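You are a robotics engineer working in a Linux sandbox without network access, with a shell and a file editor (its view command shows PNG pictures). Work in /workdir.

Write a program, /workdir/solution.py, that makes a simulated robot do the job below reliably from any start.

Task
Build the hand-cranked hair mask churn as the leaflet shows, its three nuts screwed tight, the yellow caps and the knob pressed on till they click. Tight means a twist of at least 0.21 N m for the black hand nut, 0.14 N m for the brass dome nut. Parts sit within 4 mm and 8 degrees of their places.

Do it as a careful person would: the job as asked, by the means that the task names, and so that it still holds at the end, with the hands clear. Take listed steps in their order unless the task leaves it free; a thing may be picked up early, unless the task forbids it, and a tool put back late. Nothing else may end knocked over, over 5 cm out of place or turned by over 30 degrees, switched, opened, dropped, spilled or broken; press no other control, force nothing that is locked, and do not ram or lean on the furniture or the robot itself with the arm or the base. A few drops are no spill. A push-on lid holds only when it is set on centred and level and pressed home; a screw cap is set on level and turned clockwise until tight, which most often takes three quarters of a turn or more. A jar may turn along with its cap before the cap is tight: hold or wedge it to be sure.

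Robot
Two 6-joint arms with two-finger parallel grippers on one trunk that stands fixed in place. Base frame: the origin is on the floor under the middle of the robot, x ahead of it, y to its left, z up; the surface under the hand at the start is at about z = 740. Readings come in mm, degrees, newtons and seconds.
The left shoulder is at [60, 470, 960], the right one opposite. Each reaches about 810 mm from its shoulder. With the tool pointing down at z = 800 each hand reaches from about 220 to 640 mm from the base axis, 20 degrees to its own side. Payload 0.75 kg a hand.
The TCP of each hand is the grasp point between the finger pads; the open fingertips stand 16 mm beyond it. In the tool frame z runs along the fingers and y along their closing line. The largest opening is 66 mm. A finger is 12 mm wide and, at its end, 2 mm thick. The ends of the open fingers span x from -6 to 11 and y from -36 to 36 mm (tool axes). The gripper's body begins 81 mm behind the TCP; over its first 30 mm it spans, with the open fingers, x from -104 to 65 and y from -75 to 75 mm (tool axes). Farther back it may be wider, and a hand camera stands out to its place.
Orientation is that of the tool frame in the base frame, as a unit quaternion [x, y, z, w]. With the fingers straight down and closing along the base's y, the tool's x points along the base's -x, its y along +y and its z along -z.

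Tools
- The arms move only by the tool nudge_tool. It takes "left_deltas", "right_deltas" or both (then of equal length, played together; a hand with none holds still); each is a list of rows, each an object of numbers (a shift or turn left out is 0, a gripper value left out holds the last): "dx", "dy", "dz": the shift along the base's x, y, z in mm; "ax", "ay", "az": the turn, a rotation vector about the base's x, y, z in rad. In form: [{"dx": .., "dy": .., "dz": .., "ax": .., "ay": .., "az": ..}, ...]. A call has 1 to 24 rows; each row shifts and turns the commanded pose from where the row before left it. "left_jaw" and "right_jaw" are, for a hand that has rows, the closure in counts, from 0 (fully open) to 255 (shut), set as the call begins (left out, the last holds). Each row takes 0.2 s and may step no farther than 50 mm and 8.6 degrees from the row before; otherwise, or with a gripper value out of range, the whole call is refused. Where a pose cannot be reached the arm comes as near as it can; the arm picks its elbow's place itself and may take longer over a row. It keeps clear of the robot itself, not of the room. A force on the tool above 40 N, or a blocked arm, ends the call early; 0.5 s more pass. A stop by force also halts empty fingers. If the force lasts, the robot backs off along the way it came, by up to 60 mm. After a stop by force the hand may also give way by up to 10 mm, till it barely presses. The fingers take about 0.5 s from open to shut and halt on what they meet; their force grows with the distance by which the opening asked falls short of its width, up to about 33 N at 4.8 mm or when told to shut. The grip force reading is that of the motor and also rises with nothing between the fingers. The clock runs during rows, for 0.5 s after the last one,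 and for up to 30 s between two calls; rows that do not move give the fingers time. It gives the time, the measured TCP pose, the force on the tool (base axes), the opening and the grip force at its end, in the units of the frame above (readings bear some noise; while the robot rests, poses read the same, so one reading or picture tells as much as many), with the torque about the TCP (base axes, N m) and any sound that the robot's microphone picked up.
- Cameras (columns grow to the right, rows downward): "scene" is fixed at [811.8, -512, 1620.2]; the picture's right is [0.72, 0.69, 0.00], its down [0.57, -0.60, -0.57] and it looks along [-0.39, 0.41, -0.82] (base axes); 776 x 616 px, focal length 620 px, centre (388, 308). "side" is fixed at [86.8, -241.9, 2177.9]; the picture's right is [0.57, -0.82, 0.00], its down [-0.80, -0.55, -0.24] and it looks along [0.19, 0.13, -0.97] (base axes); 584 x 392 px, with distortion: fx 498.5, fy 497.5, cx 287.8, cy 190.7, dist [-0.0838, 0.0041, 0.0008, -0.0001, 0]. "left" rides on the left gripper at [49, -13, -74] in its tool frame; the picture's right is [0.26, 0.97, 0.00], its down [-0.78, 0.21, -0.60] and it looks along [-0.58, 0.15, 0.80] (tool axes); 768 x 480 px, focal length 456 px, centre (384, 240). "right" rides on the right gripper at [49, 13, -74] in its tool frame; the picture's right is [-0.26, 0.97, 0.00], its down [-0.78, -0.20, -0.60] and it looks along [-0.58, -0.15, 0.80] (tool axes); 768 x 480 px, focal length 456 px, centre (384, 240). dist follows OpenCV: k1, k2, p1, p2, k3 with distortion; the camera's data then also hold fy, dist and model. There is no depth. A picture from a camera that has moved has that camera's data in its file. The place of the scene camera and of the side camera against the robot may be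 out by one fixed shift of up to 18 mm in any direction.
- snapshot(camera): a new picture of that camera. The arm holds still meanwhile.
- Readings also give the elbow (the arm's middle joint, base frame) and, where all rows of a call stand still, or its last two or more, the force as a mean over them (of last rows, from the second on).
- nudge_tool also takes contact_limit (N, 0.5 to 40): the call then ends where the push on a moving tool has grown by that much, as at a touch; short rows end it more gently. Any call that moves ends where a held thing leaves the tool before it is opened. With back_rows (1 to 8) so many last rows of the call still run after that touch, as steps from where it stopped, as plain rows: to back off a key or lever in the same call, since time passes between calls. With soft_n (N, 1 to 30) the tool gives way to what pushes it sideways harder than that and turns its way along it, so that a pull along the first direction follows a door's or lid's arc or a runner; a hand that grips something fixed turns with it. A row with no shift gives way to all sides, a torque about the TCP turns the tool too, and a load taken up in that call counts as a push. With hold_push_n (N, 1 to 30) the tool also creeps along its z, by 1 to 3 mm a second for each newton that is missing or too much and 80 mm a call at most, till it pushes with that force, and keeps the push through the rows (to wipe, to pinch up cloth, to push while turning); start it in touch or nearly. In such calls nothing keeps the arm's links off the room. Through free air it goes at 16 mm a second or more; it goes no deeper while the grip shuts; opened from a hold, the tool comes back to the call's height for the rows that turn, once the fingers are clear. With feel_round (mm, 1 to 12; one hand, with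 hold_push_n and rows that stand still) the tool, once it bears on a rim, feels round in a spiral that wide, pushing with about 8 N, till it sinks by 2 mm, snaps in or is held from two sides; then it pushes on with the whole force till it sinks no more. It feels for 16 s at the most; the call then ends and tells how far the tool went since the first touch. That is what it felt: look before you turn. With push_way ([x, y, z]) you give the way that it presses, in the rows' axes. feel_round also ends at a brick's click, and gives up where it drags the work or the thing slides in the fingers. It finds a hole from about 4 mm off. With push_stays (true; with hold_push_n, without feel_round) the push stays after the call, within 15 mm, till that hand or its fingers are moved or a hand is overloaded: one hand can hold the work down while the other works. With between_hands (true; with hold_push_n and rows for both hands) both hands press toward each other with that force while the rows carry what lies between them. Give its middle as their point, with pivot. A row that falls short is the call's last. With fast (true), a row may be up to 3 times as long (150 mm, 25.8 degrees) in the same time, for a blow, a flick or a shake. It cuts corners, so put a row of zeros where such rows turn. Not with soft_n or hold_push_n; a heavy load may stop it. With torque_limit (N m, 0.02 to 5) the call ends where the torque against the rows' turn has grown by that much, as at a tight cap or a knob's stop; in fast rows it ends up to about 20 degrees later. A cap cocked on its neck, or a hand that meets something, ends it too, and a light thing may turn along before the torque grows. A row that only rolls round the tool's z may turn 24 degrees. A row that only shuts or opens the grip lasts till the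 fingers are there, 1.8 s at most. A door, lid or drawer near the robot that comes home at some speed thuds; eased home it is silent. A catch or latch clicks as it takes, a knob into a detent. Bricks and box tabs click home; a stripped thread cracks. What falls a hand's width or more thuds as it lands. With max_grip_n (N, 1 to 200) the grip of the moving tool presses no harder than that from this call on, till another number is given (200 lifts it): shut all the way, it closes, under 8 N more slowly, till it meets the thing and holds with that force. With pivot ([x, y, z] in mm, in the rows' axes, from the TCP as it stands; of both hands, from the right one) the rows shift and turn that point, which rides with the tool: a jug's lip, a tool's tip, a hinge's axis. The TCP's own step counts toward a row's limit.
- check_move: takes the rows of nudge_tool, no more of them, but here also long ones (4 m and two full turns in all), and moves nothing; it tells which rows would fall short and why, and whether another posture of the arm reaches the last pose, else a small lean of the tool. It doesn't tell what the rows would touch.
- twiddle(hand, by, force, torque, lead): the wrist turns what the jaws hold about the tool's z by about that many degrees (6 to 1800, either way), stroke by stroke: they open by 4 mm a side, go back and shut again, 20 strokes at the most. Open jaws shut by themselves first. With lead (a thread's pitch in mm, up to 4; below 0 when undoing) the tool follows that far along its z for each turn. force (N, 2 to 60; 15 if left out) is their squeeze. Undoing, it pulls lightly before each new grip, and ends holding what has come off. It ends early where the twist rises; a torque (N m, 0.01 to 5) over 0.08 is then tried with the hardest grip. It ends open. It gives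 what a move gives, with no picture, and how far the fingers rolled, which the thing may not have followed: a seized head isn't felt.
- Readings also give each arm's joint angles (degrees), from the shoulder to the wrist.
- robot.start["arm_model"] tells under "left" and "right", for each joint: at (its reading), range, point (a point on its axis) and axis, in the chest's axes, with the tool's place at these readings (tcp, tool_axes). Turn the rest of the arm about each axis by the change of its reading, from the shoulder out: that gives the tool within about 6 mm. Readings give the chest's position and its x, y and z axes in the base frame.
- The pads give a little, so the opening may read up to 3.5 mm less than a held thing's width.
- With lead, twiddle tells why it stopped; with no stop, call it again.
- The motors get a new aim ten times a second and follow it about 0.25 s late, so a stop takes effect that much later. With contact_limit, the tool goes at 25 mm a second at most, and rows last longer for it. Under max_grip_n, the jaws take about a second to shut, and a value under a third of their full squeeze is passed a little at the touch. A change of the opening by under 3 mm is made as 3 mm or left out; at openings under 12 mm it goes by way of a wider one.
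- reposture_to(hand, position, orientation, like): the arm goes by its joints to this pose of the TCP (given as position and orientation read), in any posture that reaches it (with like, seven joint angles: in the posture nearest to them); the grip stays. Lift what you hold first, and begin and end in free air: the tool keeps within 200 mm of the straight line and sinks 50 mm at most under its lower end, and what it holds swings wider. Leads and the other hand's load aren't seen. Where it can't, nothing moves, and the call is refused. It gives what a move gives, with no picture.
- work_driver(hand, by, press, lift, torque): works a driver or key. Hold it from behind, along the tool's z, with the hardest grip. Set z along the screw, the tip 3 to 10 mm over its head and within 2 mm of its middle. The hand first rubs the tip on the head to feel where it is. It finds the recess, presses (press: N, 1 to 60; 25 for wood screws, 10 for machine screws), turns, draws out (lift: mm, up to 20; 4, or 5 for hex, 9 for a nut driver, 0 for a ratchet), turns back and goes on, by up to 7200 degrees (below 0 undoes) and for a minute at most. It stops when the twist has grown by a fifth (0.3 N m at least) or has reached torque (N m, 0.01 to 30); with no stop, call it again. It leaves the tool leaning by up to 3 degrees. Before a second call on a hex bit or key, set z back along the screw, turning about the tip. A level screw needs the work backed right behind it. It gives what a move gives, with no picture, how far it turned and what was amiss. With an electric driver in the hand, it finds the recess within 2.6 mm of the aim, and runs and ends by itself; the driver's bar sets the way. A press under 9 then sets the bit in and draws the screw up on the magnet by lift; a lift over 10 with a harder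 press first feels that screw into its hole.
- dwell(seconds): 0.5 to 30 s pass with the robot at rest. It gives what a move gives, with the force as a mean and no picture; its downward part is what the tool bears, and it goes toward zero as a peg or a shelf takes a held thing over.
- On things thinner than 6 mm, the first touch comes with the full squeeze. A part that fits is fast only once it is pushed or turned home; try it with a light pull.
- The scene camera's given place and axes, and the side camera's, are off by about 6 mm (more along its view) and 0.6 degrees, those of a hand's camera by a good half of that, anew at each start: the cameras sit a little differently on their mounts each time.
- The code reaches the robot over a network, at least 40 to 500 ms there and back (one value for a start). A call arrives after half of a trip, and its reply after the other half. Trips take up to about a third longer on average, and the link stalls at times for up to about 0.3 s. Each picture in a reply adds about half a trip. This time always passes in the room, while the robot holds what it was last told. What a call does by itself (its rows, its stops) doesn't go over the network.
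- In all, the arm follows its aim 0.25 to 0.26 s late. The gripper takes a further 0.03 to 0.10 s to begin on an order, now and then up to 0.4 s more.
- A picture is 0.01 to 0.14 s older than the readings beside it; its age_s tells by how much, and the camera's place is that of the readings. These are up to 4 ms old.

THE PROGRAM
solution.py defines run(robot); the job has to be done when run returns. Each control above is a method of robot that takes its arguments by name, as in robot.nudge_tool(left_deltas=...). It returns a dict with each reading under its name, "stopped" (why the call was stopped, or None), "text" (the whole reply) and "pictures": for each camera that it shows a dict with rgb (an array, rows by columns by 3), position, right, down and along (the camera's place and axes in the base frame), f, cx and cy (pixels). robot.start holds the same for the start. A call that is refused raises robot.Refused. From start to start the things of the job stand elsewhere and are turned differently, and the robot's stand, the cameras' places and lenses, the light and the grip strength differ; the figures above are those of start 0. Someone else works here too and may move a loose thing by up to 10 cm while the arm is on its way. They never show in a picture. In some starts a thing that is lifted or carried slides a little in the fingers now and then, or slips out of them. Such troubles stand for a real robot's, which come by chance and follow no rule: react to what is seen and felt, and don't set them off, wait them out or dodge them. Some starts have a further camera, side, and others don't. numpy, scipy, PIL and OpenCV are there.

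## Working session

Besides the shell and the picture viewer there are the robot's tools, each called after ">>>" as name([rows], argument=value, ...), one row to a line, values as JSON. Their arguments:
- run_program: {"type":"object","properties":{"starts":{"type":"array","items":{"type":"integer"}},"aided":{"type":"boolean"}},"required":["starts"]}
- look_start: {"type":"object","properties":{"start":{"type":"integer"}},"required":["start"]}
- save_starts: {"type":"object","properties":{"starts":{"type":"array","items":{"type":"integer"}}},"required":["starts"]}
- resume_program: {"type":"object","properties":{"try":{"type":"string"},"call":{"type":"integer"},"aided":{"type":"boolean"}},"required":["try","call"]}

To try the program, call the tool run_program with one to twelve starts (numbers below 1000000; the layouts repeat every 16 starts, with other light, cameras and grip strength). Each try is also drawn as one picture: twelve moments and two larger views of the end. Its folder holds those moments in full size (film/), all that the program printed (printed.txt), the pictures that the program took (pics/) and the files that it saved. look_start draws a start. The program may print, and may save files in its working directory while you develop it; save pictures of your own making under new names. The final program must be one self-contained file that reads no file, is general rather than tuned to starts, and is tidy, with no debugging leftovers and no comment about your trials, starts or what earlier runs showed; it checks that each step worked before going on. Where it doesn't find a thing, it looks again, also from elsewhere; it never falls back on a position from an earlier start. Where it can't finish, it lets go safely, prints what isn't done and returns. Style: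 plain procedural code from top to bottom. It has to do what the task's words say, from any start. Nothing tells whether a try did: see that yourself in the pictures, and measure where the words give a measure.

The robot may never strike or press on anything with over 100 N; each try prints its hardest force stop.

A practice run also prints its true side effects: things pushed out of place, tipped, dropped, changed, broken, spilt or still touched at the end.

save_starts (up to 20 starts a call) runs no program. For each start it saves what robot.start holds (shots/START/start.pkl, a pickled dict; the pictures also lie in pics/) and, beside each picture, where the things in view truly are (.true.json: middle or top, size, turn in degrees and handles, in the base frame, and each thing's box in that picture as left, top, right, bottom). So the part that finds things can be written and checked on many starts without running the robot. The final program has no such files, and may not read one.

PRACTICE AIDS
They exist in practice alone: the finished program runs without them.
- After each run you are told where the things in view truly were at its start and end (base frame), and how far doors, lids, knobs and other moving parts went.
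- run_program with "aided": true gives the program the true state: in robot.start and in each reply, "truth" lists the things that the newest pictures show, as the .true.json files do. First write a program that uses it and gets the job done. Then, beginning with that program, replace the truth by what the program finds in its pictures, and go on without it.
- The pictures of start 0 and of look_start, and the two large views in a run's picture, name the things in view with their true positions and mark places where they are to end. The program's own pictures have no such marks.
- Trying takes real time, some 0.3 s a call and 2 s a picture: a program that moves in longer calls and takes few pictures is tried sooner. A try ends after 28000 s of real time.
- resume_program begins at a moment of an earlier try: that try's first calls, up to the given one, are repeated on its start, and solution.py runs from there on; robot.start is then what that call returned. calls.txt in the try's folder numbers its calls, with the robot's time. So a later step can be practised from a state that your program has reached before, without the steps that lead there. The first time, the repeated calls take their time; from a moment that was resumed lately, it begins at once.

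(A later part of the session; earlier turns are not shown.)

```bash
cd /workdir; cat src/s7*.py src/s8*.py
```

```text
# ---------------------------------------------------------------- planning

def block(low, high, step=11.):
    axes = [np.linspace(a, b, int((b - a) / step) + 2) for a, b in zip(low, high)]
    points = np.stack(np.meshgrid(*axes), -1).reshape(-1, 3)
    return points[((points == low) | (points == high)).any(1)]


def wireframe(corners, step):
    return np.vstack([np.linspace(a, b, int(norm(b - a) / step) + 2) for i, a in enumerate(corners) for b in corners[:i]])


def thinned(points, cell):
    return points[np.unique(np.round(points / cell), axis=0, return_index=True)[1]]


BODY = thinned(np.vstack([block([-24, -75, -115], [24, 75, -81]), block([-35, -35, -240], [35, 35, -81]),
                          block([-104, -28, -135], [-30, 28, -84]), block([24, -25, -98], [66, 25, -70])]), 8)
CLAW = np.vstack([FINGER, thinned(wireframe(FINGER, 2), 4), thinned(wireframe(KNUCKLE, 4), 8)])
MAP_CORNER, MAP_CELL = np.array([0., -800.]), 2.
MAP = np.stack(np.meshgrid(np.arange(450), np.arange(800), indexing='ij'), -1) * MAP_CELL + MAP_CORNER
# The ribs and pegs of the mat, on which parts are laid out.
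HOLDERS = kind('holders', 'mat', [solid(box(8, 58, u, 103), 0, 8) for u in (-90, 90)] +
               [solid(circle(4, u, v), 0, 30) for u, v in ((200, 28), (275, 28), (350, 48), (350, 113))])
REACH = 588.
TILTS = np.arange(-50, 101, 5)
PARK = {hand: pose(DOWN, [290, 400 * side, 1040]) for hand, side in SIDE.items()}
# Where a kind is gripped: x, y, height of the fingertips, how far they reach past its axis, width, step of the closing direction.
HOLDS = {'base': [(x, 0, z, 6, 8, 15) for x in (105, -105) for z in (40, 70, 95, 108)],
         'pot': [(0, y, 42, 10, 3, 15) for y in (52.5, -52.5)],
         'bar': [(x, 0, 22, 9, 6, 15) for x in (20, -20)],
         'paddle': [(0, 0, 62, 8, 12, 15)],
         'sleeve': [(0, 0, 58, 10, 20, 15)],
         'bridge': [(x, 0, -2, 6, 50, 180) for x in (-5, -15, 5, 15)],
         'nut': [(0, 0, z, 5, 28, 15) for z in (3, 6)],
         'collar': [(0, 0, z, 3, 24, 15) for z in (1, 3)],
         'bush': [(0, 0, z, 3, 28, 15) for z in (7, 9)],
         'gear': [(0, 0, z, 4, 47, 36) for z in (2, 4)],
         'cap': [(0, 0, z, 5, 18, 15) for z in (2, 4)],
         'big gear': [(0, 0, 16, 8, 24, 15)],
         'crank': [(0, 0, z, 4, 32, 15) for z in (1, 3)],
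         'knob': [(0, 0, 12, 6, 22, 15)],
         'dome nut': [(0, 0, z, 6, 24, 15) for z in (3, 6)]}


def grasps(name, tilts):
    """The tool's poses in a part's frame at which it can be gripped, and a cost for each. A tilt above 0 lowers the camera."""
    found, costs = [], []
    for x, y, low, past, _, step in HOLDS[name]:
        yaws = np.arange(0, 360, step) + 90 * (name == 'gear')
        tilt, yaw = (a.ravel() * DEG for a in np.meshgrid(tilts, yaws))
        R = rot_y(-tilt) @ DOWN
        centre = np.outer(low + past * np.cos(tilt) + 5 * np.abs(np.sin(tilt)), UP) + [0, y, 0]
        found.append(pose(rot_z(yaw), [x, 0, 0]) @ pose(R, centre - R @ [3 * ('nut' not in name), 0, 15.5 - past]))
        costs.append(np.abs(tilt / DEG - 12) / 30 + .5 * (low > HOLDS[name][0][2]) + np.abs(x - HOLDS[name][0][0]) / 30 * (name == 'bridge'))
    return np.vstack(found), np.concatenate(costs)


def opening(name):
    return min(max(HOLDS[name][0][4] + 12, 18), 59)


def cells(points):
    index = np.round((points[..., :2] - MAP_CORNER) / MAP_CELL).astype(int)
    return np.clip(index[..., 0], 0, MAP.shape[0] - 1), np.clip(index[..., 1], 0, MAP.shape[1] - 1)


def heights(parts):
    """A map of the heights of the table, the leaflet, the wall and some parts."""
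    if 'mat' not in things:
        return np.full(MAP.shape[:2], MAT + 122, np.float32)
    x, y = np.moveaxis(MAP - things['mat']['T'][:2, 3], -1, 0)
    H = np.where((x > 260) | (x < -230), TABLE + 50, floor(MAP))
    H = np.where((x > 195) & (np.abs(y) < 270), TABLE + 30 + 1.3 * (x - 195), H)
    H = np.float32(np.where(y < -622, 2000, H))
    shapes = []
    for part in (*parts, dict(HOLDERS, T=things['mat']['T'])):
        for s in part['solids'] * (part['name'] != 'mat'):
            rim = s['rod'] if 'rod' in s else [np.r_[p, z] for p in s['outline']['p'][::2] for z in (s['z0'], s['z1'])]
            points = apply(part['T'], np.array(rim))
            shapes.append((points[:, 2].max(), points, 'rod' in s or any(hole.get('r', 0) > 30 for hole in s['holes'])))
    drawn = np.zeros_like(H)
    for top, points, hollow in sorted(shapes, key=lambda shape: shape[0]):
        hull = cv2.convexHull(np.int32((points[:, 1::-1] - MAP_CORNER[::-1]) / MAP_CELL * 16))
        if hollow:
            cv2.polylines(drawn, [hull], True, top, 1, shift=4)
        else:
            cv2.fillConvexPoly(drawn, hull, top, shift=4)
    return np.maximum(H, drawn)


def grown(H, margin):
    size = 2 * round(margin / MAP_CELL) + 1
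    return cv2.dilate(H, cv2.getStructuringElement(cv2.MORPH_ELLIPSE, (size, size)))


def headroom(H, T, points):
    """For each pose, how far the lowest of some points that ride with it lies above a map of heights."""
    W = apply(T, points)
    return (W[..., 2] - H[cells(W)]).min(-1)


def strain(hand, T):
    """How awkward tool poses are for an arm; infinite where it cannot take them."""
    q = joints_for(hand, T) / DEG
    wrist = norm(apply(inverse(arms[hand]['stand']) @ T, [0, 0, -HAND]) - SHOULDER[hand])
    able = ((wrist < REACH) & (wrist > 230) & (q[..., 1] < 67) & (q[..., 2] < 160) & (np.abs(q[..., 3]) < 115) & (q[..., 4] > 18) &
            (q[..., 4] < 118) & (np.abs(q[..., 5]) < 160))
    cost = ((np.maximum(wrist - 535, 0) / 35) ** 2 + (q[..., 3] / 70) ** 2 + (q[..., 5] / 110) ** 2 +
            (np.maximum(45 - q[..., 4], 0) / 20) ** 2)
    return np.where(able, cost, np.inf)


def grip_costs(hand, T, part, others, rise):
    """What it costs to grip a part among others with the tool at each of the poses T, and to go up from there by rise."""
    cost = np.maximum(strain(hand, T), strain(hand, shifted(T, UP * rise)) - 1.5)
    able = np.flatnonzero(np.isfinite(cost))
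    fingers = np.vstack(finger_corners(CLAW, opening(part['name'])))
    around, every = heights(others), heights([*others, part])
    for H, points, least, penalty in ((grown(every, 2), fingers, 0, np.inf), (grown(every, 8), BODY, 5, np.inf),
                                      (grown(around, 5), fingers, -.1, 1.), (grown(around, 16), BODY, 14, .7)):
        for batch in np.array_split(able, len(able) // 400 + 1):
            cost[batch] += np.where(headroom(H, T[batch], points) < least, penalty, 0)
        able = able[np.isfinite(cost[able])]
    return cost


def apart(key):
    return [part for name, part in things.items() if name != key]


def turned(T, period):
    """The poses that look like T for a part with this period."""
    return T @ pose(rot_z(np.arange(0, 360, period or 15) * DEG), np.zeros(3))


def plan_grip(key, start, goals, rise, tilts=TILTS):
    """The cost, hand and grasp that best take a part from its pose start to one of some goals, and that goal."""
    part, best = things[key], (np.inf,)
    G, own = grasps(part['name'], tilts)
    for hand in SIDE:
        cost = own + grip_costs(hand, start @ G, dict(part, T=start), apart(key), 50)
        able = np.flatnonzero(np.isfinite(cost))
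        if len(able):
            T = (goals[:, None] @ G[able]).reshape(-1, 4, 4)
            total = cost[able] + 1.5 * grip_costs(hand, T, dict(part, T=goals[0]), apart(key), rise).reshape(len(goals), -1)
            i, j = np.unravel_index(total.argmin(), total.shape)
            best = min(best, (total[i, j], hand, G[able[j]], goals[i]), key=lambda plan: plan[0])
    return best


def outer_points(hand, width=0):
    """Points on the outside of a hand, opened at least to a width, and of what it holds, in the tool's frame."""
    arm = arms[hand]
    points = [BODY, *finger_corners(CLAW[::3], max(arm['width'], width))]
    return np.vstack(points + ([apply(arm['grip'], things[arm['held']]['skin'])] if arm['held'] else []))


def travel(hand, T, jaw=None):
    """Takes a hand, with what it holds, to a pose: straight up, across where that clears everything, and straight down."""
    arm = arms[hand]
    points = outer_points(hand, jaw or 0)
    H = grown(heights(apart(arm['held'])), 14)
    ways = []
    for up, down, via in np.ndindex(7, 7, 2):
        ends = shifted(arm['T'], UP * up * 25), shifted(T, UP * down * 25)
        between = [shifted(PARK[hand], [70, -200 * SIDE[hand], 0])] * via
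        q = joints_for(hand, np.array([ends[0], *between, ends[1]]))
        if (up == 0 or np.isfinite(strain(hand, ends[0]))) and (down == 0 or np.isfinite(strain(hand, ends[1]))):
            ways.append((up + down + 5 * via, up, down, ends, q))
    best = (-np.inf,)
    for _, up, down, ends, q in sorted(ways, key=lambda way: way[0]):
        samples = np.vstack([np.linspace(a, b, int(np.abs(b - a).max() / (2.5 * DEG)) + 2) for a, b in zip(q, q[1:])])
        room = headroom(H, np.array([tool_at(hand, sample) for sample in samples]), points).min()
        best = max(best, (room, up, down, ends, q), key=lambda way: way[0])
        if room > 16:
            break
    room, up, down, ends, q = best
    if room < 0:
        raise Trouble(f'the {hand} hand has no clear way')
    if up:
        go(hand, ends[0], pace=20)
    path = list(q[1:]) + straight(hand, ends[1], T) * (down > 0)
    if follow({hand: path}, pace=24 if arm['held'] else 36, rest=1, jaw=jaw)['stopped']:
        raise Trouble(f'the {hand} hand was stopped on its way')


def park(hand):
    if norm(arms[hand]['T'][:3, 3] - PARK[hand][:3, 3]) > 15:
        travel(hand, PARK[hand])


def other(hand):
    return 'left' if hand == 'right' else 'right'


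def sighting(hand, point, yaw, distance):
    """The pose, as upright as the arm's reach allows, from which a hand's camera sees a point."""
    outwards = unit(np.r_[point[:2] - SHOULDER[hand][:2], 0])
    R = np.array([turn(np.cross(outwards, UP) * tilt * DEG) for tilt in range(0, 60, 5)]) @ rot_z(-SIDE[hand] * yaw * DEG) @ DOWN
    T = pose(R, point - R @ apply(MOUNT[hand], distance * unit(np.array([0, -.2, 1]))))
    able = np.flatnonzero(strain(hand, T) < 4)
    return T[able[0]] if len(able) else None


def vantage(hand, near, point, radius):
    """The pose, close to near and turned like it, from which a hand's camera best sees what lies round a point, past its fingers and load."""
    arm, R = arms[hand], near[:3, :3]
    rays = unit(np.array([(u, v, 1) for u in (0, -.2, .2, -.4, .4) for v in (-.1, -.25)]))
    distances = np.repeat(np.arange(110, 260, 20.) + radius, len(rays))
    T = pose(R, point - apply(arm['mount'], np.tile(rays, (8, 1)) * distances[:, None]) @ R.T)
    room = headroom(grown(heights(apart(arm['held'])), 14), T, outer_points(hand, 66 * (not arm['held'])))
    able = np.flatnonzero((room > 16) & np.isfinite(strain(hand, T)))
    if not len(able):
        raise Trouble(f'the {hand} hand has no place to look from')
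    ring = point + np.c_[circle(radius)['p'][::3], np.ones(len(circle(radius)['p'][::3]))]
    view = dict(T=arm['mount'], tool=np.eye(4), f=456, centre=np.array([384, 240]), image=np.zeros((480, 768)))
    mask_fingers(view, arm['width'] if arm['held'] else 66)
    costs = []
    for i in able:
        shown, eye = in_picture(view, project(view, apply(inverse(T[i]), ring))), apply(T[i], arm['mount'][:3, 3])
        for key, part in things.items():
            back = inverse(T[i] @ arm['grip'] if key == arm['held'] else part['T'])
            if key == arm['held'] or (part.get('seat') is not None and norm(middle(part) - point) < 150):
                shown &= ~hidden(part['solids'], apply(back, ring), apply(back, eye))
        costs.append(distances[i] + 250 * (1 - shown.mean()) + 3 * (i % len(rays)) + .5 * norm(T[i, :3, 3] - near[:3, 3]))
    return T[able[np.argmin(costs)]]
# ---------------------------------------------------------------- looking round

# Points to look at, for the left hand and mirrored for the right, each with the tool's yaw in degrees.
SURVEY = ((330, 430, 15), (330, 270, 15), (330, 100, 15), (450, 20, -20), (500, 0, 100), (560, 120, 50), (570, 280, 15),
          (570, 440, 15), (440, 360, -50), (430, 230, 110))


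def views_of(hand, sights, distance):
    views = []
    for point, yaw in sights:
        T = sighting(hand, point, yaw, distance)
        if T is not None:
            travel(hand, T, jaw=66)
            views.append(look(hand))
    return views


def survey():
    """Looks the table over with both hands, calibrates them and finds the parts."""
    views = []
    for hand in SIDE:
        park(hand)
    for hand, side in SIDE.items():
        own = views_of(hand, [(np.array([x, y * side, MAT]), yaw) for x, y, yaw in SURVEY], 320)
        park(hand)
        measure_mount(hand, own)
        for view in own:
            aim_view(view)
            mask_fingers(view, 66)
        measure_cast(hand, own)
        views += own
    things['mat'] = find_mat(views)
    for names in (('base', 'bridge'), ('pot', 'bar', 'big gear', 'sleeve'), ('knob', 'bush', 'cap', 'dome nut', 'nut', 'gear')):
        find_all(views, names)
        calibrate(views, [part for part in things.values() if lean(part['T']) < DEG], (6, 5, 4, 3, 2, 2, 1.5))
    find_all(views, ('crank', 'paddle', 'collar'))
    for hand, arm in arms.items():
        arm['T'] = tool_at(hand, arm['q'])


# ---------------------------------------------------------------- handling

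CLOSE = (9, 7, 5, 3, 2, 1.5)


def built():
    return [key for key, part in things.items() if part.get('seat') is not None]


def move_churn(motion):
    for key in built():
        things[key] = moved(things[key], motion)


def check_churn(view, again=False):
    """Fits the parts that are in place, as one, to a view; again means that a view from close by was fitted just before."""
    T = things['base']['T']
    if not again:
        move_churn(at(*T[:2, 3], MAT, heading(T)) @ inverse(T))
    spread = [.5, .5, .5, .001, .001, .002] if again else [1.5, 1.5, 1.2, .003, .003, .007]
    motion, share, count, _ = fit([view], [things[key] for key in built()], apply(view['tool'], np.zeros(3)), spread,
                                  [part for key, part in things.items() if key not in built()], reaches=CLOSE[2 * again:])
    if count > 50 and share > .45:
        move_churn(motion)
    return share


def check_part(views, key, spread):
    """Fits one part to close views; tells whether it still is about where it was."""
    part, others = things[key], apart(key)
    guesses = part, glide(views, part, others, 2 * spread[0])[1]
    near, far = (refined(views, guess, others, spread, CLOSE) for guess in guesses)
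    best = far if far['share'] > near['share'] + .03 else near
    if best['share'] > .35:
        things[key] = best
    return best['share'] > .35


def check_grip(view):
    """Fits the held part to a view of its hand; it may have slid down between the pads, or swung."""
    arm = arms[view['hand']]
    own, pads = [dict(view, T=arm['mount'])], np.array([3., 0, 10])
    down = -view['tool'][2, :3] * [1, 0, 1]
    best = (-1,)
    for slides, swings in (([0], [0]), (np.arange(1.5, 16, 1.5), [0]), (np.arange(-6, 10, 3), (-.3, -.2, -.1, .1, .2, .3))):
        for slide, swing in [(slide, swing) for slide in slides for swing in swings]:
            part = dict(things[arm['held']], T=twist(np.r_[slide * down, 0, swing, 0], pads) @ arm['grip'])
            motion, share, _, _ = fit(own, [part], pads, [1.5, .5, 1.2, .01, .02 + .03 * (swing != 0), .03], reaches=CLOSE[1:])
            best = max(best, (share - .08 * (slide != 0) - .12 * (swing != 0), motion @ part['T']), key=lambda guess: guess[0])
        if best[0] > (.8 if len(slides) == 1 else .42):
            break
    arm['grip'] = best[1]
    things[arm['held']]['T'] = view['tool'] @ arm['grip']
    return best[0]


def close_in(hand, T, width):
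    """Brings the fingers, opened to a width, down round what is to be gripped with the tool at T."""
    travel(hand, shifted(T, UP * 22), jaw=width)
    line_up(hand, shifted(T, UP * 9), -UP, np.zeros(3), 1.8)
    nudge(hand, UP * (T[2, 3] - arms[hand]['T'][2, 3]), pace=5)


def pick(key, hand, grasp):
    arm, part = arms[hand], things[key]
    park(other(hand))
    travel(hand, vantage(hand, part['T'] @ grasp, middle(part), part['size']), jaw=66)
    give = .01 + .04 * (lean(part['T']) > DEG)
    if not check_part([look(hand)], key, [3, 3, .7, give, give, .05]):
        raise Trouble(f'the {key} is not where it was')
    close_in(hand, things[key]['T'] @ grasp, opening(part['name']))
    set_jaw(hand, 0)
    if abs(arm['width'] + 1.5 - HOLDS[part['name']][0][4]) > 3.5:
        raise Trouble(f'the {key} is not between the fingers')
    grip = inverse(arm['T']) @ things[key]['T']
    arm.update(held=key, grip=shifted(grip, [0, -apply(grip, grasp[:3, 3])[1], 0]))
    nudge(hand, UP * 40, pace=8)


def held_pose(hand):
    return arms[hand]['T'] @ arms[hand]['grip']


def height(hand, goal):
    """How far the held part is above a goal."""
    return (inverse(goal) @ held_pose(hand))[2, 3]


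def aside(hand, goal):
    return norm((inverse(goal) @ held_pose(hand))[:2, 3])


def lower(hand, goal, level):
    """Lowers the held part towards a level above its goal, as far as it goes freely; tells whether it got there."""
    nudge(hand, goal[:3, 2] * (level - height(hand, goal)), pace=5, touching=True, contact_limit=12)
    return height(hand, goal) < max(level, 0) + 2.5


def hover(hand, goal, level):
    """Lines the held part up at a level above its goal."""
    grip = arms[hand]['grip']
    line_up(hand, goal @ at(0, 0, level) @ inverse(grip), -goal[:3, 2], grip[:3, 3], .7)


def push(hand, force, rows=2, **options):
    reply = send({hand: [row([0])] * rows}, hold_push_n=force, push_way=[0, 0, -1], **options)
    arms[hand]['slack'] = np.zeros(6)
    return reply


def let_go(hand):
    """Eases the push off and opens the fingers a little."""
    arm = arms[hand]
    nudge(hand, np.zeros(3))
    for _ in range(5):
        if arm['force'][2] > 6:
            send({hand: [row([0, 0, (arm['force'][2] - 3) / 1.8])]})
    things[arm['held']]['T'] = held_pose(hand)
    set_jaw(hand, opening(things[arm['held']]['name']))
    arm['held'] = None


def free_spot(part, near):
    """The place close to a point where a part can be set down on level ground with most room round it."""
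    H = heights([other for other in things.values() if other is not part])
    level = (H == floor(MAP)) & on_table(MAP)
    room = np.maximum(*(cv2.distanceTransform(np.uint8(level & (H == z)), cv2.DIST_L2, 3) for z in (MAT, TABLE))) * MAP_CELL
    around = cv2.distanceTransform(np.uint8(H <= MAT + 1), cv2.DIST_L2, 3) * MAP_CELL
    cost = norm(MAP - near[:2]) - 3 * np.minimum(around, 55) + 1e4 * (room < norm(part['skin'][:, :2]).max() + 5)
    return MAP.reshape(-1, 2)[cost.argmin()]


def set_down(hand, goal):
    """Stands the held part on the table."""
    travel(hand, goal @ at(0, 0, 25) @ inverse(arms[hand]['grip']))
    check_grip(look(hand))
    hover(hand, goal, 9)
    lower(hand, goal, -3)
    key = arms[hand]['held']
    let_go(hand)
    things[key] = settled(things[key], goal[:3, :3], middle(things[key]))


def plan_fetch(key, goals, rise, tilts):
    """The cheapest way to take a part to one of some goals: its cost and its legs, one, or two with a halt on the table."""
    part = things[key]
    direct = plan_grip(key, part['T'], goals, rise, tilts)
    best = direct[0], [direct]
    if direct[0] > 6:
        for near in (np.array([330, 0]), middle(part)):
            xy = free_spot(part, near)
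            for yaw in range(0, part['period'] or 90, 90):
                halt = settled(part, rot_z(yaw * DEG), xy)['T']
                first = plan_grip(key, part['T'], turned(halt, 360 if part['period'] > 45 else part['period']), 30)
                if first[0] + 3 < best[0]:
                    second = plan_grip(key, first[3], goals, rise, tilts)
                    best = min(best, (first[0] + second[0] + 3, [first, second]), key=lambda plan: plan[0])
    return best
```

```bash
cd /workdir; cat src/s9*.py src/sa*.py; cat dev/hook.py dev/hook2.py dev/x20.py dev/x21.py dev/r.sh dev/s.sh dev/l.sh dev/v.py
```

```text
# ---------------------------------------------------------------- moving the churn within reach

STUD_TOPS, AXLE_TOP = [(-105, 0, 120), (105, 0, 120)], (-45, 0, 171)


def stretch(T, points):
    """For poses of the base, the longest way from the nearer shoulder to the wrist of an upright hand over one of some points."""
    wrists = apply(T, np.array(points) + [0, 0, HAND + 20])
    return np.minimum(*(norm(wrists - shoulder) for shoulder in SHOULDER.values())).max(-1)


def between(A, B, share):
    return twist(share * untwist(B @ inverse(A), A[:3, 3]), A[:3, 3]) @ A


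def base_site(points):
    """The pose to which the base can be slid, clear of the loose parts, that brings some of its points best within reach."""
    T = things['base']['T']
    H = grown(heights([part for key, part in things.items() if key not in built()]), 6)
    if 'bridge' not in built():
        H = np.maximum(H, heights([dict(things['bridge'], solids=[solid(box(130, 82), 0, 8)])]))
    rim = np.insert(things['base']['solids'][0]['outline']['p'], 2, 0, 1)
    askew = wrap(heading(T) - heading(things['mat']['T']), np.pi)
    x, y, share = (a.ravel() for a in np.meshgrid(np.arange(-120, 30, 3.), np.arange(-135, 136, 3.), [0, .5, 1]))
    moves = np.c_[x, y, -share * askew]

    def along(moves, t):
        return pose(rot_z(heading(T) + t * moves[:, 2]), T[:3, 3] + t * moves * [1, 1, 0])

    cost = np.maximum(stretch(along(moves, 1), points), 565) + .03 * norm(moves[:, :2]) + 20 * np.abs(askew) * (1 - share)
    moves = moves[np.argsort(cost)]
    at_start = (H[cells(apply(T, rim))] > MAT + 1).sum()
    for batch in np.array_split(moves, len(moves) // 500):
        for t in (1, .8, .6, .4, .2):
            batch = batch[(H[cells(apply(along(batch, t), rim))] > MAT + 1).sum(1) <= at_start * (1.2 - t) * 1.25]
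        if len(batch):
            return along(batch, 1)[0]
    return T


def slide_base(goal):
    """Slides the base with both hands, which grip the studs or the nuts on them."""
    start, grips = things['base']['T'], {}
    for hand, side in SIDE.items():
        stud = max(apply(start, STUD_TOPS), key=lambda point: side * point[1])
        key = next((key for key in ('nut', 'nut 2') if key in built() and norm(middle(things[key]) - stud) < 20), 'base')
        G, own = grasps(things[key]['name'], np.arange(-10, 46, 5))
        T = things[key]['T'] @ G
        cost = own + np.where(norm(T[:, :2, 3] - stud[:2]) < 30, 0, np.inf) + grip_costs(hand, T, things[key], apart(key), 40)
        move_churn(goal @ inverse(start))
        cost += grip_costs(hand, things[key]['T'] @ G, things[key], apart(key), 40)
        move_churn(start @ inverse(goal))
        if not np.isfinite(cost.min()):
            raise Trouble('the base cannot be gripped')
        grips[hand] = key, G[cost.argmin()]
    for hand, (key, grasp) in grips.items():
        T = things[key]['T'] @ grasp
        travel(hand, vantage(hand, T, T[:3, 3], 20), jaw=66)
        check_churn(look(hand))
        close_in(hand, things[key]['T'] @ grasp, opening(things[key]['name']))
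    send({hand: [row([0])] for hand in SIDE}, jaw=0)
    start, tools = things['base']['T'], {hand: arms[hand]['T'] for hand in SIDE}
    count = int(norm(apply(goal, STUD_TOPS) - apply(start, STUD_TOPS)).max() / 4) + 2
    aims, lag = [between(start, goal, k / count) for k in range(count + 1)], dict(left=0, right=0)
    for _ in range(3):
        follow({hand: [joints_for(hand, shifted(T @ inverse(start) @ tools[hand], 6 * UP + lag[hand])) for T in aims] for hand in SIDE},
               touching=True, rest=2)
        miss = {hand: ((goal @ inverse(start) @ tools[hand])[:3, 3] - arms[hand]['T'][:3, 3]) * [1, 1, 0] for hand in SIDE}
        if max(map(norm, miss.values())) < 2.5:
            break
        aims, lag = [goal], {hand: lag[hand] + .8 * miss[hand] for hand in SIDE}
    follow({hand: [joints_for(hand, pose(arms[hand]['T'][:3, :3], [*arms[hand]['T'][:2, 3], tools[hand][2, 3]]))] for hand in SIDE}, rest=1)
    was, now = (np.array([T[:3, 3] * [1, 1, 0] for T in poses]) for poses in (tools.values(), [arms[hand]['T'] for hand in SIDE]))
    angle = np.arctan2(*(now[0] - now[1])[1::-1]) - np.arctan2(*(was[0] - was[1])[1::-1])
    move_churn(twist(np.r_[(now - was).mean(0), UP * angle], was.mean(0)))
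    for hand, (key, _) in grips.items():
        set_jaw(hand, opening(things[key]['name']) + 6)
    for hand in SIDE:
        T = arms[hand]['T']
        travel(hand, vantage(hand, T, T[:3, 3], 20), jaw=66)
        check_churn(look(hand))
# ---------------------------------------------------------------- building

# The leaflet's steps: the kind of part, its seat on the base (x, y, z, yaw in degrees), the kind of part that it goes on,
# and how far above its seat it meets that.
STEPS = (('pot', (25, 0, 18, 0), 'base', 5), ('bar', (25, 0, 22, 0), 'pot', 66),
         ('paddle', (5, 0, 34, 0), 'bar', 28), ('paddle', (45, 0, 34, 0), 'bar', 28),
         ('sleeve', (-105, 0, 18, 0), 'base', 102), ('sleeve', (105, 0, 18, 0), 'base', 102),
         ('bridge', (0, 0, 100, 0), 'base', 20),
         ('nut', (-105, 0, 108, 0), 'base', 12), ('nut', (105, 0, 108, 0), 'base', 12),
         ('collar', (-45, 0, 108, 0), 'bridge', 63), ('bush', (5, 0, 101.5, 0), 'paddle', 27.5), ('bush', (45, 0, 101.5, 0), 'paddle', 27.5),
         ('gear', (5, 0, 116, 90), 'paddle', 21), ('gear', (45, 0, 116, 0), 'paddle', 21),
         ('cap', (5, 0, 129, 0), 'paddle', 8), ('cap', (45, 0, 129, 0), 'paddle', 8),
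         ('big gear', (-45, 0, 116, 0), 'bridge', 55), ('crank', (-45, 0, 150, 90), 'big gear', 10),
         ('dome nut', (-45, 0, 160, 0), 'bridge', 11), ('knob', (-45, 45, 160, 0), 'crank', 16))


def nearest_built(name, seat):
    return min((key for key in built() if things[key]['name'] == name), key=lambda key: norm((things[key]['seat'] - seat)[:3, 3]))


def goal_on(host, seat):
    """Where a seat is, going by where the part is that carries it."""
    return things[host]['T'] @ inverse(things[host]['seat']) @ seat


def fetch(name, seat, rise):
    """Takes up a loose part of a kind; gives the hand, and the seat turned as the part is to come on it."""
    goals = turned(things['base']['T'] @ seat, KINDS[name]['period'])
    tilts = np.zeros(1) if 'nut' in name else TILTS
    plans = {key: plan_fetch(key, goals, rise, tilts) for key, part in things.items() if part['name'] == name and key not in built()}
    key = min(plans, key=lambda key: plans[key][0])
    cost, legs = plans[key]
    if not np.isfinite(cost):
        raise Trouble(f'no hand can bring the {key} to its place')
    for leg in legs:
        _, hand, grasp, goal = leg
        pick(key, hand, grasp)
        if leg is not legs[-1]:
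            set_down(hand, goal)
    return hand, inverse(things['base']['T']) @ goal


# How far the parts that others go on may have shifted and turned in their seats.
PLAY = {'pot': [.7, .7, .2, .002, .002, .01], 'bar': [1.5, 1.5, .3, .003, .003, .04], 'paddle': [1, 1, .3, .012, .012, .05],
        'bridge': [.4, .4, .2, .004, .002, .003], 'big gear': [.4, .4, .3, .01, .01, .07], 'crank': [.7, .7, .3, .01, .01, .06]}


def aim(hand, host, seat, entry):
    """Looks at the host and the held part, and lines that up just above where they meet; gives the goal."""
    arm, goal = arms[hand], goal_on(host, seat)
    travel(hand, vantage(hand, goal @ at(0, 0, entry + 20) @ inverse(arm['grip']), apply(goal, [0, 0, entry]), 15))
    view = look(hand)
    check_grip(view)
    check_churn(view)
    if things[host]['name'] in PLAY:
        check_part([view], host, PLAY[things[host]['name']])
    goal = goal_on(host, seat)
    travel(hand, goal @ at(0, 0, entry + 24) @ inverse(arm['grip']))
    for again in range(3):
        hover(hand, goal, entry + 10)
        view = look(hand)
        check_grip(view)
        if not again:
            check_churn(view, again=True)
        goal = goal_on(host, seat)
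        if aside(hand, goal) < .8 and height(hand, goal) > entry + 2:
            break
    return goal


def enter(hand, goal, level):
    """Lowers the held part to a level, and feels round for the way if it is held up; tells whether it got there."""
    if lower(hand, goal, level):
        return True
    check_grip(look(hand))
    if height(hand, goal) > max(level, 0) + 2.5:
        push(hand, 8, feel_round=4)
    return height(hand, goal) < max(level, 0) + 2.5 or lower(hand, goal, level)


def verify(hand, key):
    """Looks whether a part that was let go sits where it should."""
    part = things[key]
    travel(hand, vantage(hand, arms[hand]['T'], middle(part), min(part['size'], 40)), jaw=66)
    view = look(hand)
    check_churn(view)
    return check_part([view], key, [2, 2, 1.5, .015, .015, .06])


def install(name, place, host_name, entry):
    seat = at(*place[:3], place[3] * DEG)
    host = nearest_built(host_name, seat)
    hand, seat = fetch(name, seat, entry + 25)
    key = arms[hand]['held']
    for _ in range(3):
        goal = aim(hand, host, seat, entry)
        if (entry < 12 or enter(hand, goal, entry - 8)) and enter(hand, goal, -4):
            break
        nudge(hand, UP * (entry + 15 - height(hand, goal)), pace=8)
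    else:
        raise Trouble(f'the {key} does not go into its place')
    let_go(hand)
    things[key].update(seat=seat, T=goal)
    verify(hand, key)
    return key
import pickle as _pickle, time as _time
from PIL import Image as _Image
np.set_printoptions(linewidth=220, suppress=True, precision=1)
LOG = []
TAG = ['']
CALLS = [0]
LAST = {}
TRUTH, TRUTH_AT = [], [0]
def log(*a):
    with open('log.txt', 'a') as f: print(CALLS[0], *a, file=f)
def say(*a):
    log(*a); print(CALLS[0], *a)
class Counted:
    def __init__(self, r): self.r, self.start, self.Refused = r, r.start, r.Refused
    def __getattr__(self, name):
        def call(**kw):
            rep = getattr(self.r, name)(**kw); CALLS[0] += 1
            if rep.get('truth'): TRUTH[:] = rep['truth'] if isinstance(rep['truth'], list) else rep['truth']['things']; TRUTH_AT[0] = CALLS[0]
            if name != 'snapshot':
                LAST.update(rep)
                hs = [h for h in SIDE if h + '_deltas' in kw or kw.get('hand') == h] or list(SIDE)
                opts = {k: (len(v) if k.endswith('deltas') else v) for k, v in kw.items()}
                extra = [l for l in rep['text'].split('\n') if not l.startswith(('left_', 'right_', 'chest', 'clock', 'left joints', 'right joints'))]
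                log(' ', name, opts, f"t={rep['clock']:.0f}", *[f"{h[0]} p={np.array(rep[h + '_position'])} F={np.array(rep[h + '_contact_force'])} w={rep[h + '_width']} g={rep[h + '_grasp_force']}" for h in hs], rep['stopped'] or '', ' '.join(extra)[:600])
            return rep
        return call
_make_view = make_view
def make_view(hand, picture):
    v = _make_view(hand, picture); a = arms[hand]; v['n'] = len(LOG); v['call'] = CALLS[0]
    LOG.append(dict(hand=hand, read=a['q'].copy(), width=a['width'], tag=TAG[0], errors=a['errors'].copy(), mount=a['mount'].copy(), slack=a['slack'].copy(), call=CALLS[0], state=state()))
    _pickle.dump(LOG, open('looks.pkl', 'wb'))
    return v
def state():
    return dict(things={k: {a: (b.copy() if a == 'T' else b) for a, b in p.items() if a == 'name' or a not in KINDS[p['name']]} for k, p in things.items()}, arms={h: dict(a) for h, a in arms.items()}, calls=CALLS[0])
def save(tag):
    _pickle.dump(state(), open(f"state_{tag.replace(' ', '_')}.pkl", 'wb')); say('saved', tag, f"t={LAST.get('clock', 0):.0f}")
def load(path):
    s = _pickle.load(open('/workdir/runs/' + path, 'rb')); things.update({k: dict(KINDS[p['name']], **p) for k, p in s['things'].items()}); arms.update(s['arms']); CALLS[0] = s['calls']
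def begin(r):
    global robot
    robot = Counted(r)
def show(v, tag, keys=None):
    im = ((np.clip(v['image'], 0, 255) / 255.) ** .7 * 255).astype(np.uint8); ps = [p for p in things.values()]
    for k, p in things.items():
        if k != 'mat' and (keys is None or k in keys):
            for u in outline(v, p, ps)['uv'][::2]: cv2.circle(im, tuple(np.round(u * 8).astype(int)), 5, (255, 0, 255), -1, cv2.LINE_AA, 3)
    cv2.putText(im, f"{v['call']} {tag}", (5, 20), 0, .6, (255, 255, 0), 2)
    _Image.fromarray(im).save(f"v{v['call']:04d}.jpg", quality=88)
def rel(A, B):
    """A against B: shift and turn in degrees"""
    return f"{A[:3, 3] - B[:3, 3]} {turn_vector(A[:3, :3] @ B[:3, :3].T) / DEG}"
TRUE_NAME = {'base': 'churn base', 'pot': 'enamel pot', 'bar': 'pivot bar', 'paddle': 'wire paddle', 'sleeve': 'black sleeve', 'bush': 'brass bush', 'gear': 'small gear', 'bridge': 'green bridge', 'collar': 'steel collar', 'big gear': 'big gear', 'crank': 'crank arm', 'cap': 'yellow shaft cap', 'nut': 'hand nut', 'dome nut': 'dome', 'knob': 'knob'}
TRUE_BASE = []
def truly(key):
    """true middle of a part in the true base's frame, beside my estimate in my base's frame"""
    b = [t for t in TRUTH if t['name'] == 'churn base']
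    if b: TRUE_BASE[:] = b
    p = things[key]; mine = inverse(things['base']['T']) @ p['T']; m = apply(mine, p['middle'])
    text = f"mine {m} yaw {heading(mine) / DEG:.1f} tilt {lean(mine) / DEG:.1f}"
    if not TRUE_BASE: return text
    b = TRUE_BASE[0]; B = inverse(at(b['centre'][0], b['centre'][1], 748, (b['yaw'] + 180) * DEG))
    ts = [t for t in TRUTH if TRUE_NAME.get(p['name'], p['name'].split()[-1]) in t['name']]
    if not ts: return text
    t = min(ts, key=lambda t: norm(apply(B, t['centre']) - m))
    return text + f" true {apply(B, t['centre'])} yaw {wrap(t['yaw'] - b['yaw'], 360):.1f} tilt {t.get('tilt')} z {np.array(t.get('foot_top_z', [0, 0])) - 748}"
def wrap_fn(name, after, before=lambda *a, **k: None):
    f = globals()[name]
    def g(*a, **k):
        s = before(*a, **k); r = f(*a, **k); after(s, r, *a, **k); return r
    globals()[name] = g
def tilt_of(G): return round(np.degrees(np.arctan2(-G[2, 0], -G[2, 2])))
def _a(T, ok, views, key, spread): log('part', key, ok, round(things[key].get('share', 0), 2), rel(things[key]['T'], T)); show(views[-1], 'part ' + key)
wrap_fn('check_part', _a, lambda views, key, spread: things[key]['T'])
def _a(G, s, view): log('grip', np.round(s, 2), rel(arms[view['hand']]['grip'], G)); show(view, 'grip')
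wrap_fn('check_grip', _a, lambda view: arms[view['hand']]['grip'])
def _a(T, s, view, again=False): log('churn', np.round(s, 2), rel(things['base']['T'], T), 'z', round(things['base']['T'][2, 3] - MAT, 1)); show(view, 'churn')
wrap_fn('check_churn', _a, lambda view, again=False: things['base']['T'])
def _a(_, r, key, *a): log('plan', key, round(r[0], 1), [(l[1], round(l[0], 1), 'tilt', tilt_of(l[2]), l[3][:3, 3]) for l in r[1] if len(l) > 1])
wrap_fn('plan_fetch', _a)
def off(hand, goal): return (inverse(goal) @ held_pose(hand))[:3, 3]
def _a(_, r, hand, goal, level): log('lower', round(level, 1), r, off(hand, goal), arms[hand]['force'])
wrap_fn('lower', _a)
def _a(_, r, hand, goal, level):
    log('hover', round(level, 1), off(hand, goal))
wrap_fn('hover', _a)
def _a(_, r, hand, key): say('verify', key, r, round(things[key].get('share', 0), 2), truly(key))
wrap_fn('verify', _a)
def _a(_, goal, hand, host, seat, entry): key = arms[hand]['held']; log('aimed', key, off(hand, goal), truly(key), '| host', truly(host) if host != 'base' else '')
wrap_fn('aim', _a)
def run(r):
    begin(r); start_arms(); TAG[0]='survey'; survey(); TAG[0]=''
    say({k:round(p.get('score',0),2) for k,p in things.items()}); things['base']['seat']=np.eye(4); save('survey')
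    site=base_site(STUD_TOPS+[AXLE_TOP]); say('site',site[:3,3]); slide_base(site); say('base',things['base']['T'][:3,3]); save('slid')
    for i,s in enumerate(STEPS[:7]):
        install(*s); save(str(i))
def run(r):
    begin(r); load(FROM); note(r.start)
    try:
        for i,s in enumerate(STEPS):
            if FIRST<=i<=LAST_STEP: install(*s); save(str(i))
    except Trouble as e: say('TROUBLE',e)
# usage: r.sh RUN/state first last [xfile]
echo "FROM='$1.pkl'; FIRST=$2; LAST_STEP=$3" > /tmp/from.py; cd /workdir; python3 build.py dev/hook.py dev/hook2.py /tmp/from.py dev/${4:-x21}.py
# short log: no plain moves
sh /workdir/dev/l.sh $1 ${2:-0} ${3:-99999} 2000 | sed -E 's/np.float64//g; s/array//g; s/stopped in row ([0-9]+) \([a-z]+ hand\): /STOP\1 /g; s/; the commanded pose[^S]*//g; s/the force on the tool changed by as much as was asked/contact/g' | grep -v -E '^[0-9]+ \{(left|right): [0-9]+(, (left|right)_jaw: [0-9]+)?\} .* g=[0-9.]+ $' | cut -c1-${4:-200}
sed -E 's/nudge_tool //; s/_deltas//g; s/\x27//g; s/ +/ /g' /workdir/runs/$1*/log.txt | awk -v a=${2:-0} -v b=${3:-99999} '$1>=a && $1<=b' | cut -c1-${4:-230}
# usage: v.py run [call numbers or a-b] : sheet of overlays
import sys,glob; from PIL import Image; import numpy as np
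d=glob.glob(f'/workdir/runs/{sys.argv[1]}*')[0]; fs=sorted(glob.glob(d+'/v*.jpg')); num=lambda f:int(f[-8:-4]); out=[]
for a in sys.argv[2:]:
    lo,hi=(map(int,a.split('-')) if '-' in a else (int(a),int(a))); out+=[f for f in fs if lo<=num(f)<=hi]
out=out or fs; cols=1 if len(out)==1 else 2 if len(out)<=4 else 3; w=768 if cols<3 else 600
ims=[np.array(Image.open(f).resize((w,w*5//8),Image.LANCZOS)) for f in out[:12]]; ims+=[ims[0]*0]*(-len(ims)%cols)
Image.fromarray(np.vstack([np.hstack(ims[i:i+cols]) for i in range(0,len(ims),cols)])).save('/tmp/a.png')
```

```bash
cd /workdir; ls pics | head -50; ls runs; ls runs/022_start1 | head -80; cat dev/lib.py
```

```text
002_start0
003_start0
004_start0
005_start0
006_start0
006_start16
007_start16
008_start1
008_start3
009_start1
010_start1
010_start2
011_start4
012_start100
012_start101
012_start102
012_start103
012_start104
012_start105
012_start106
012_start107
012_start96
012_start97
012_start98
012_start99
013_start1108
013_start2109
013_start3118
013_start4127
014_start1
015_start1
016_start1
017_start1
017_start16
018_start1
019_start1
020_start1
020_start2
021_start1
022_start1
calls.txt
film
film.png
log.txt
looks.pkl
pics
printed.txt
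solution.py
state_0.pkl
state_1.pkl
state_2.pkl
state_3.pkl
state_4.pkl
state_5.pkl
state_6.pkl
v0076.jpg
v0083.jpg
v0088.jpg
v0094.jpg
v0098.jpg
v0107.jpg
v0113.jpg
v0115.jpg
v0122.jpg
v0125.jpg
v0133.jpg
v0140.jpg
v0142.jpg
v0149.jpg
v0151.jpg
v0159.jpg
v0163.jpg
v0171.jpg
v0173.jpg
v0181.jpg
v0191.jpg
v0199.jpg
v0204.jpg
v0210.jpg
v0214.jpg
v0223.jpg
v0229.jpg
v0236.jpg
v0239.jpg
v0247.jpg
v0251.jpg
v0254.jpg
v0261.jpg
import sys,pickle,json,glob; sys.path.insert(0,'/workdir/dev')
import churn as C
from churn import *
from PIL import Image
np.set_printoptions(linewidth=200,suppress=True,precision=2)
def reset():
    for h in SIDE: arms[h]=dict(mount=MOUNT[h],slack=np.zeros(6),held=None,width=66); set_errors(h,np.zeros(12))
reset()
def looks(run):
    """records of a run made with hook.py, each with its picture"""
    d=glob.glob(f'/workdir/runs/{run}*')[0] if not run.startswith('/') else run
    L=pickle.load(open(d+'/looks.pkl','rb')); fs=sorted((f for f in glob.glob(d+'/pics/*.png') if f.endswith(('left.png','right.png')) and not f.split('/')[-1].startswith('000_')),key=lambda f:int(f.split('/')[-1].split('_')[0]))
    for l,f in zip(L,fs[len(fs)-len(L):]): l['file']=f
    return L
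def old(run):
    out=[]
    for s in pickle.load(open(f'/workdir/runs/{run}/shots.pkl','rb')):
        h=s['cam']; p=s['pic']; u,_,vt=np.linalg.svd(np.transpose([p['right'],p['down'],p['along']]))
        out.append(dict(hand=h,read=solve_chain(h,pose(u@vt,p['position'])@inverse(MOUNT[h])),width=s['r'][h+'_width'],tag=s['tag'],rgb=p['rgb']))
    return out
def view_of(l,logged=False):
    h=l['hand']; a=arms[h]
    if logged: set_errors(h,l['errors']); a['mount']=l['mount']
    a['width']=l['width']; a['q']=l['read']; a['T']=tool_at(h,a['q'])
    rgb=l['rgb'] if 'rgb' in l else np.array(Image.open(l['file']).convert('RGB'))
    v=make_view(h,dict(rgb=rgb,f=455.9,cx=384,cy=240)); v['rgb']=rgb; v['tag']=l['tag']; return v
def draw(v,items,gain=.7,scale=1,crop=None,dot=True):
    im=((v['rgb']/255.)**gain*255).astype(np.uint8); im=cv2.resize(im,None,fx=scale,fy=scale,interpolation=cv2.INTER_CUBIC); pts=[]
    for part in items:
        uv=outline(v,part,items)['uv']; pts.append(uv)
        for u in uv: cv2.circle(im,tuple(np.round(((u+.5)*scale-.5)*8).astype(int)),4,(255,0,255),-1,cv2.LINE_AA,3)
    if crop:
        uv=pts[0] if len(pts[0]) else np.array([[384,240.]]); c=((uv.min(0)+uv.max(0))/2*scale).astype(int); im=np.pad(im,((crop,crop),(crop,crop),(0,0)))[c[1]+crop//2:c[1]+crop//2+crop,c[0]+crop//2:c[0]+crop//2+crop]
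    return np.ascontiguousarray(im)
def grid(ims,cols,out='/tmp/a.png'):
    ims=list(ims); ims+=[ims[0]*0]*(-len(ims)%cols); Image.fromarray(np.vstack([np.hstack(ims[i:i+cols]) for i in range(0,len(ims),cols)])).save(out)
def truth(start): return json.load(open(f'/workdir/shots/{start%16}/pics/000_scene.true.json'))['things']
def dims_step(build,par,obs,free,reach=1.5,prior=.7,eps=.1,par0=None,spread=(3,3,3,.05,.05,.05)):
    """one Gauss-Newton step on dimensions; obs: list of [view, T, others]; each view's pose is free"""
    keys=list(free); sh=kind('x','',build(par)); alt=[kind('x','',build({**par,k:par[k]+eps})) for k in keys]; H=np.eye(len(keys))/prior**2; g=np.zeros(len(keys)); qs=[]
    if par0: g-=np.array([par[k]-par0[k] for k in keys])/prior**2
    for o in obs:
        v,T=o[0],o[1]; others=o[2] if len(o)>2 else ()
        m,q,n,_=fit([v],[dict(sh,T=T)],T[:3,3],spread,others,reaches=(reach,reach)); o[1]=T=m@T; qs.append(q)
        L=outline(v,dict(sh,T=T),others)
        if len(L['uv'])<20: continue
        d,s=seek(v,L,reach); A=sensitivity(v,L,T[:3,3]); B=[]
        for a in alt:
            M=outline(v,dict(a,T=T),others); D=norm(L['points'][:,None]-M['points'][None])+5*(L['solid'][:,None]!=M['solid'][None])+2*(1-L['n']@M['n'].T); j=D.argmin(1); ok=D[np.arange(len(j)),j]<1.2
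            b=((M['uv'][j]-L['uv'])*unit(L['n']+M['n'][j])).sum(1)/eps; B.append(np.where(ok,b,0))
        B=np.array(B).T; w=s*(1+L['contour'])/(1+(d/(.5*reach))**2)**2/(2*reach**2)
        Haa=A.T@(A*w[:,None])+np.diag(np.array(spread,float)**-2); Hab=A.T@(B*w[:,None]); K=np.linalg.solve(Haa,Hab)
        H+=B.T@(B*w[:,None])-Hab.T@K; g+=B.T@(w*d)-K.T@(A.T@(w*d))
    x=np.linalg.solve(H,g); sd=np.sqrt(np.diag(np.linalg.inv(H)))
    for k,a in zip(keys,x): par[k]=round(float(par[k]+np.clip(a,-.6,.6)),3)
    return np.array(qs),dict(zip(keys,sd.round(2)))

import os
NAME={'churn base':'base','enamel pot':'pot','pivot bar':'bar','wire paddle':'paddle','black sleeve':'sleeve','brass bush':'bush','small gear':'gear','green bridge':'bridge','steel collar':'collar','big gear':'big gear','crank arm':'crank','yellow shaft cap':'cap'}
def surveys(): return sorted(glob.glob('/workdir/runs/012_*')+glob.glob('/workdir/runs/013_*'),key=lambda r:int(r.split('start')[1])%16)
def start_of(r): return int(r.split('start')[1])
def true_parts(start,flat=True):
    out=[]
    for t in truth(start):
        k=KINDS[NAME[t['name']]]
        if t['tilt']>0.5 and flat: continue
        R=rot_z((t['yaw']+180*(k['name'] in('base','bridge')))*DEG); c=np.array(t['centre']); p=c-R@k['middle']; p[2]=t['foot_top_z'][0]; out.append(dict(k,T=pose(R,p),tilt=t['tilt'],centre=c))
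    s=[t for t in truth(start) if t['name']=='black sleeve'][0]['centre']
    return [dict(KINDS['mat'],T=at(s[0]+48,s[1]-350,748,np.pi/2),tilt=0)]+out
def load_survey(r,tags=('survey',)):
    reset(); L=[l for l in looks(r) if l['tag'] in tags]; V=[view_of(l) for l in L]
    for h in SIDE: measure_mount(h,[v for v in V if v['hand']==h and v['tag']=='survey'])
    return [view_of(l) for l in L]
def load_found(r,skip=()):
    V=load_survey(r); things.clear()
    for h,c in pickle.load(open(r+'/cal.pkl','rb')).items(): arms[h].update(c); set_errors(h,c['errors'])
    for v in V: aim_view(v)
    for k,(n,T) in pickle.load(open(r+'/found.pkl','rb')).items():
        if n not in skip: things[k]=dict(KINDS[n],T=T)
    return V
def restore(l):
    """the program's state just before a logged look was used; gives the view"""
    s=l['state']; things.clear(); things.update({k:dict(KINDS[p['name']],**p) for k,p in s['things'].items()})
    for h in SIDE: arms[h]=dict(s['arms'][h])
    rgb=np.array(Image.open(l['file']).convert('RGB')); v=make_view(l['hand'],dict(rgb=rgb,f=455.9,cx=384,cy=240)); v['rgb']=rgb; v['call']=l['call']
    a=arms[l['hand']]
    if a['held']: things[a['held']]['T']=a['T']@a['grip']
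    return v
def view_at(run,call): return restore([l for l in looks(run) if l['call']==call][0])
```

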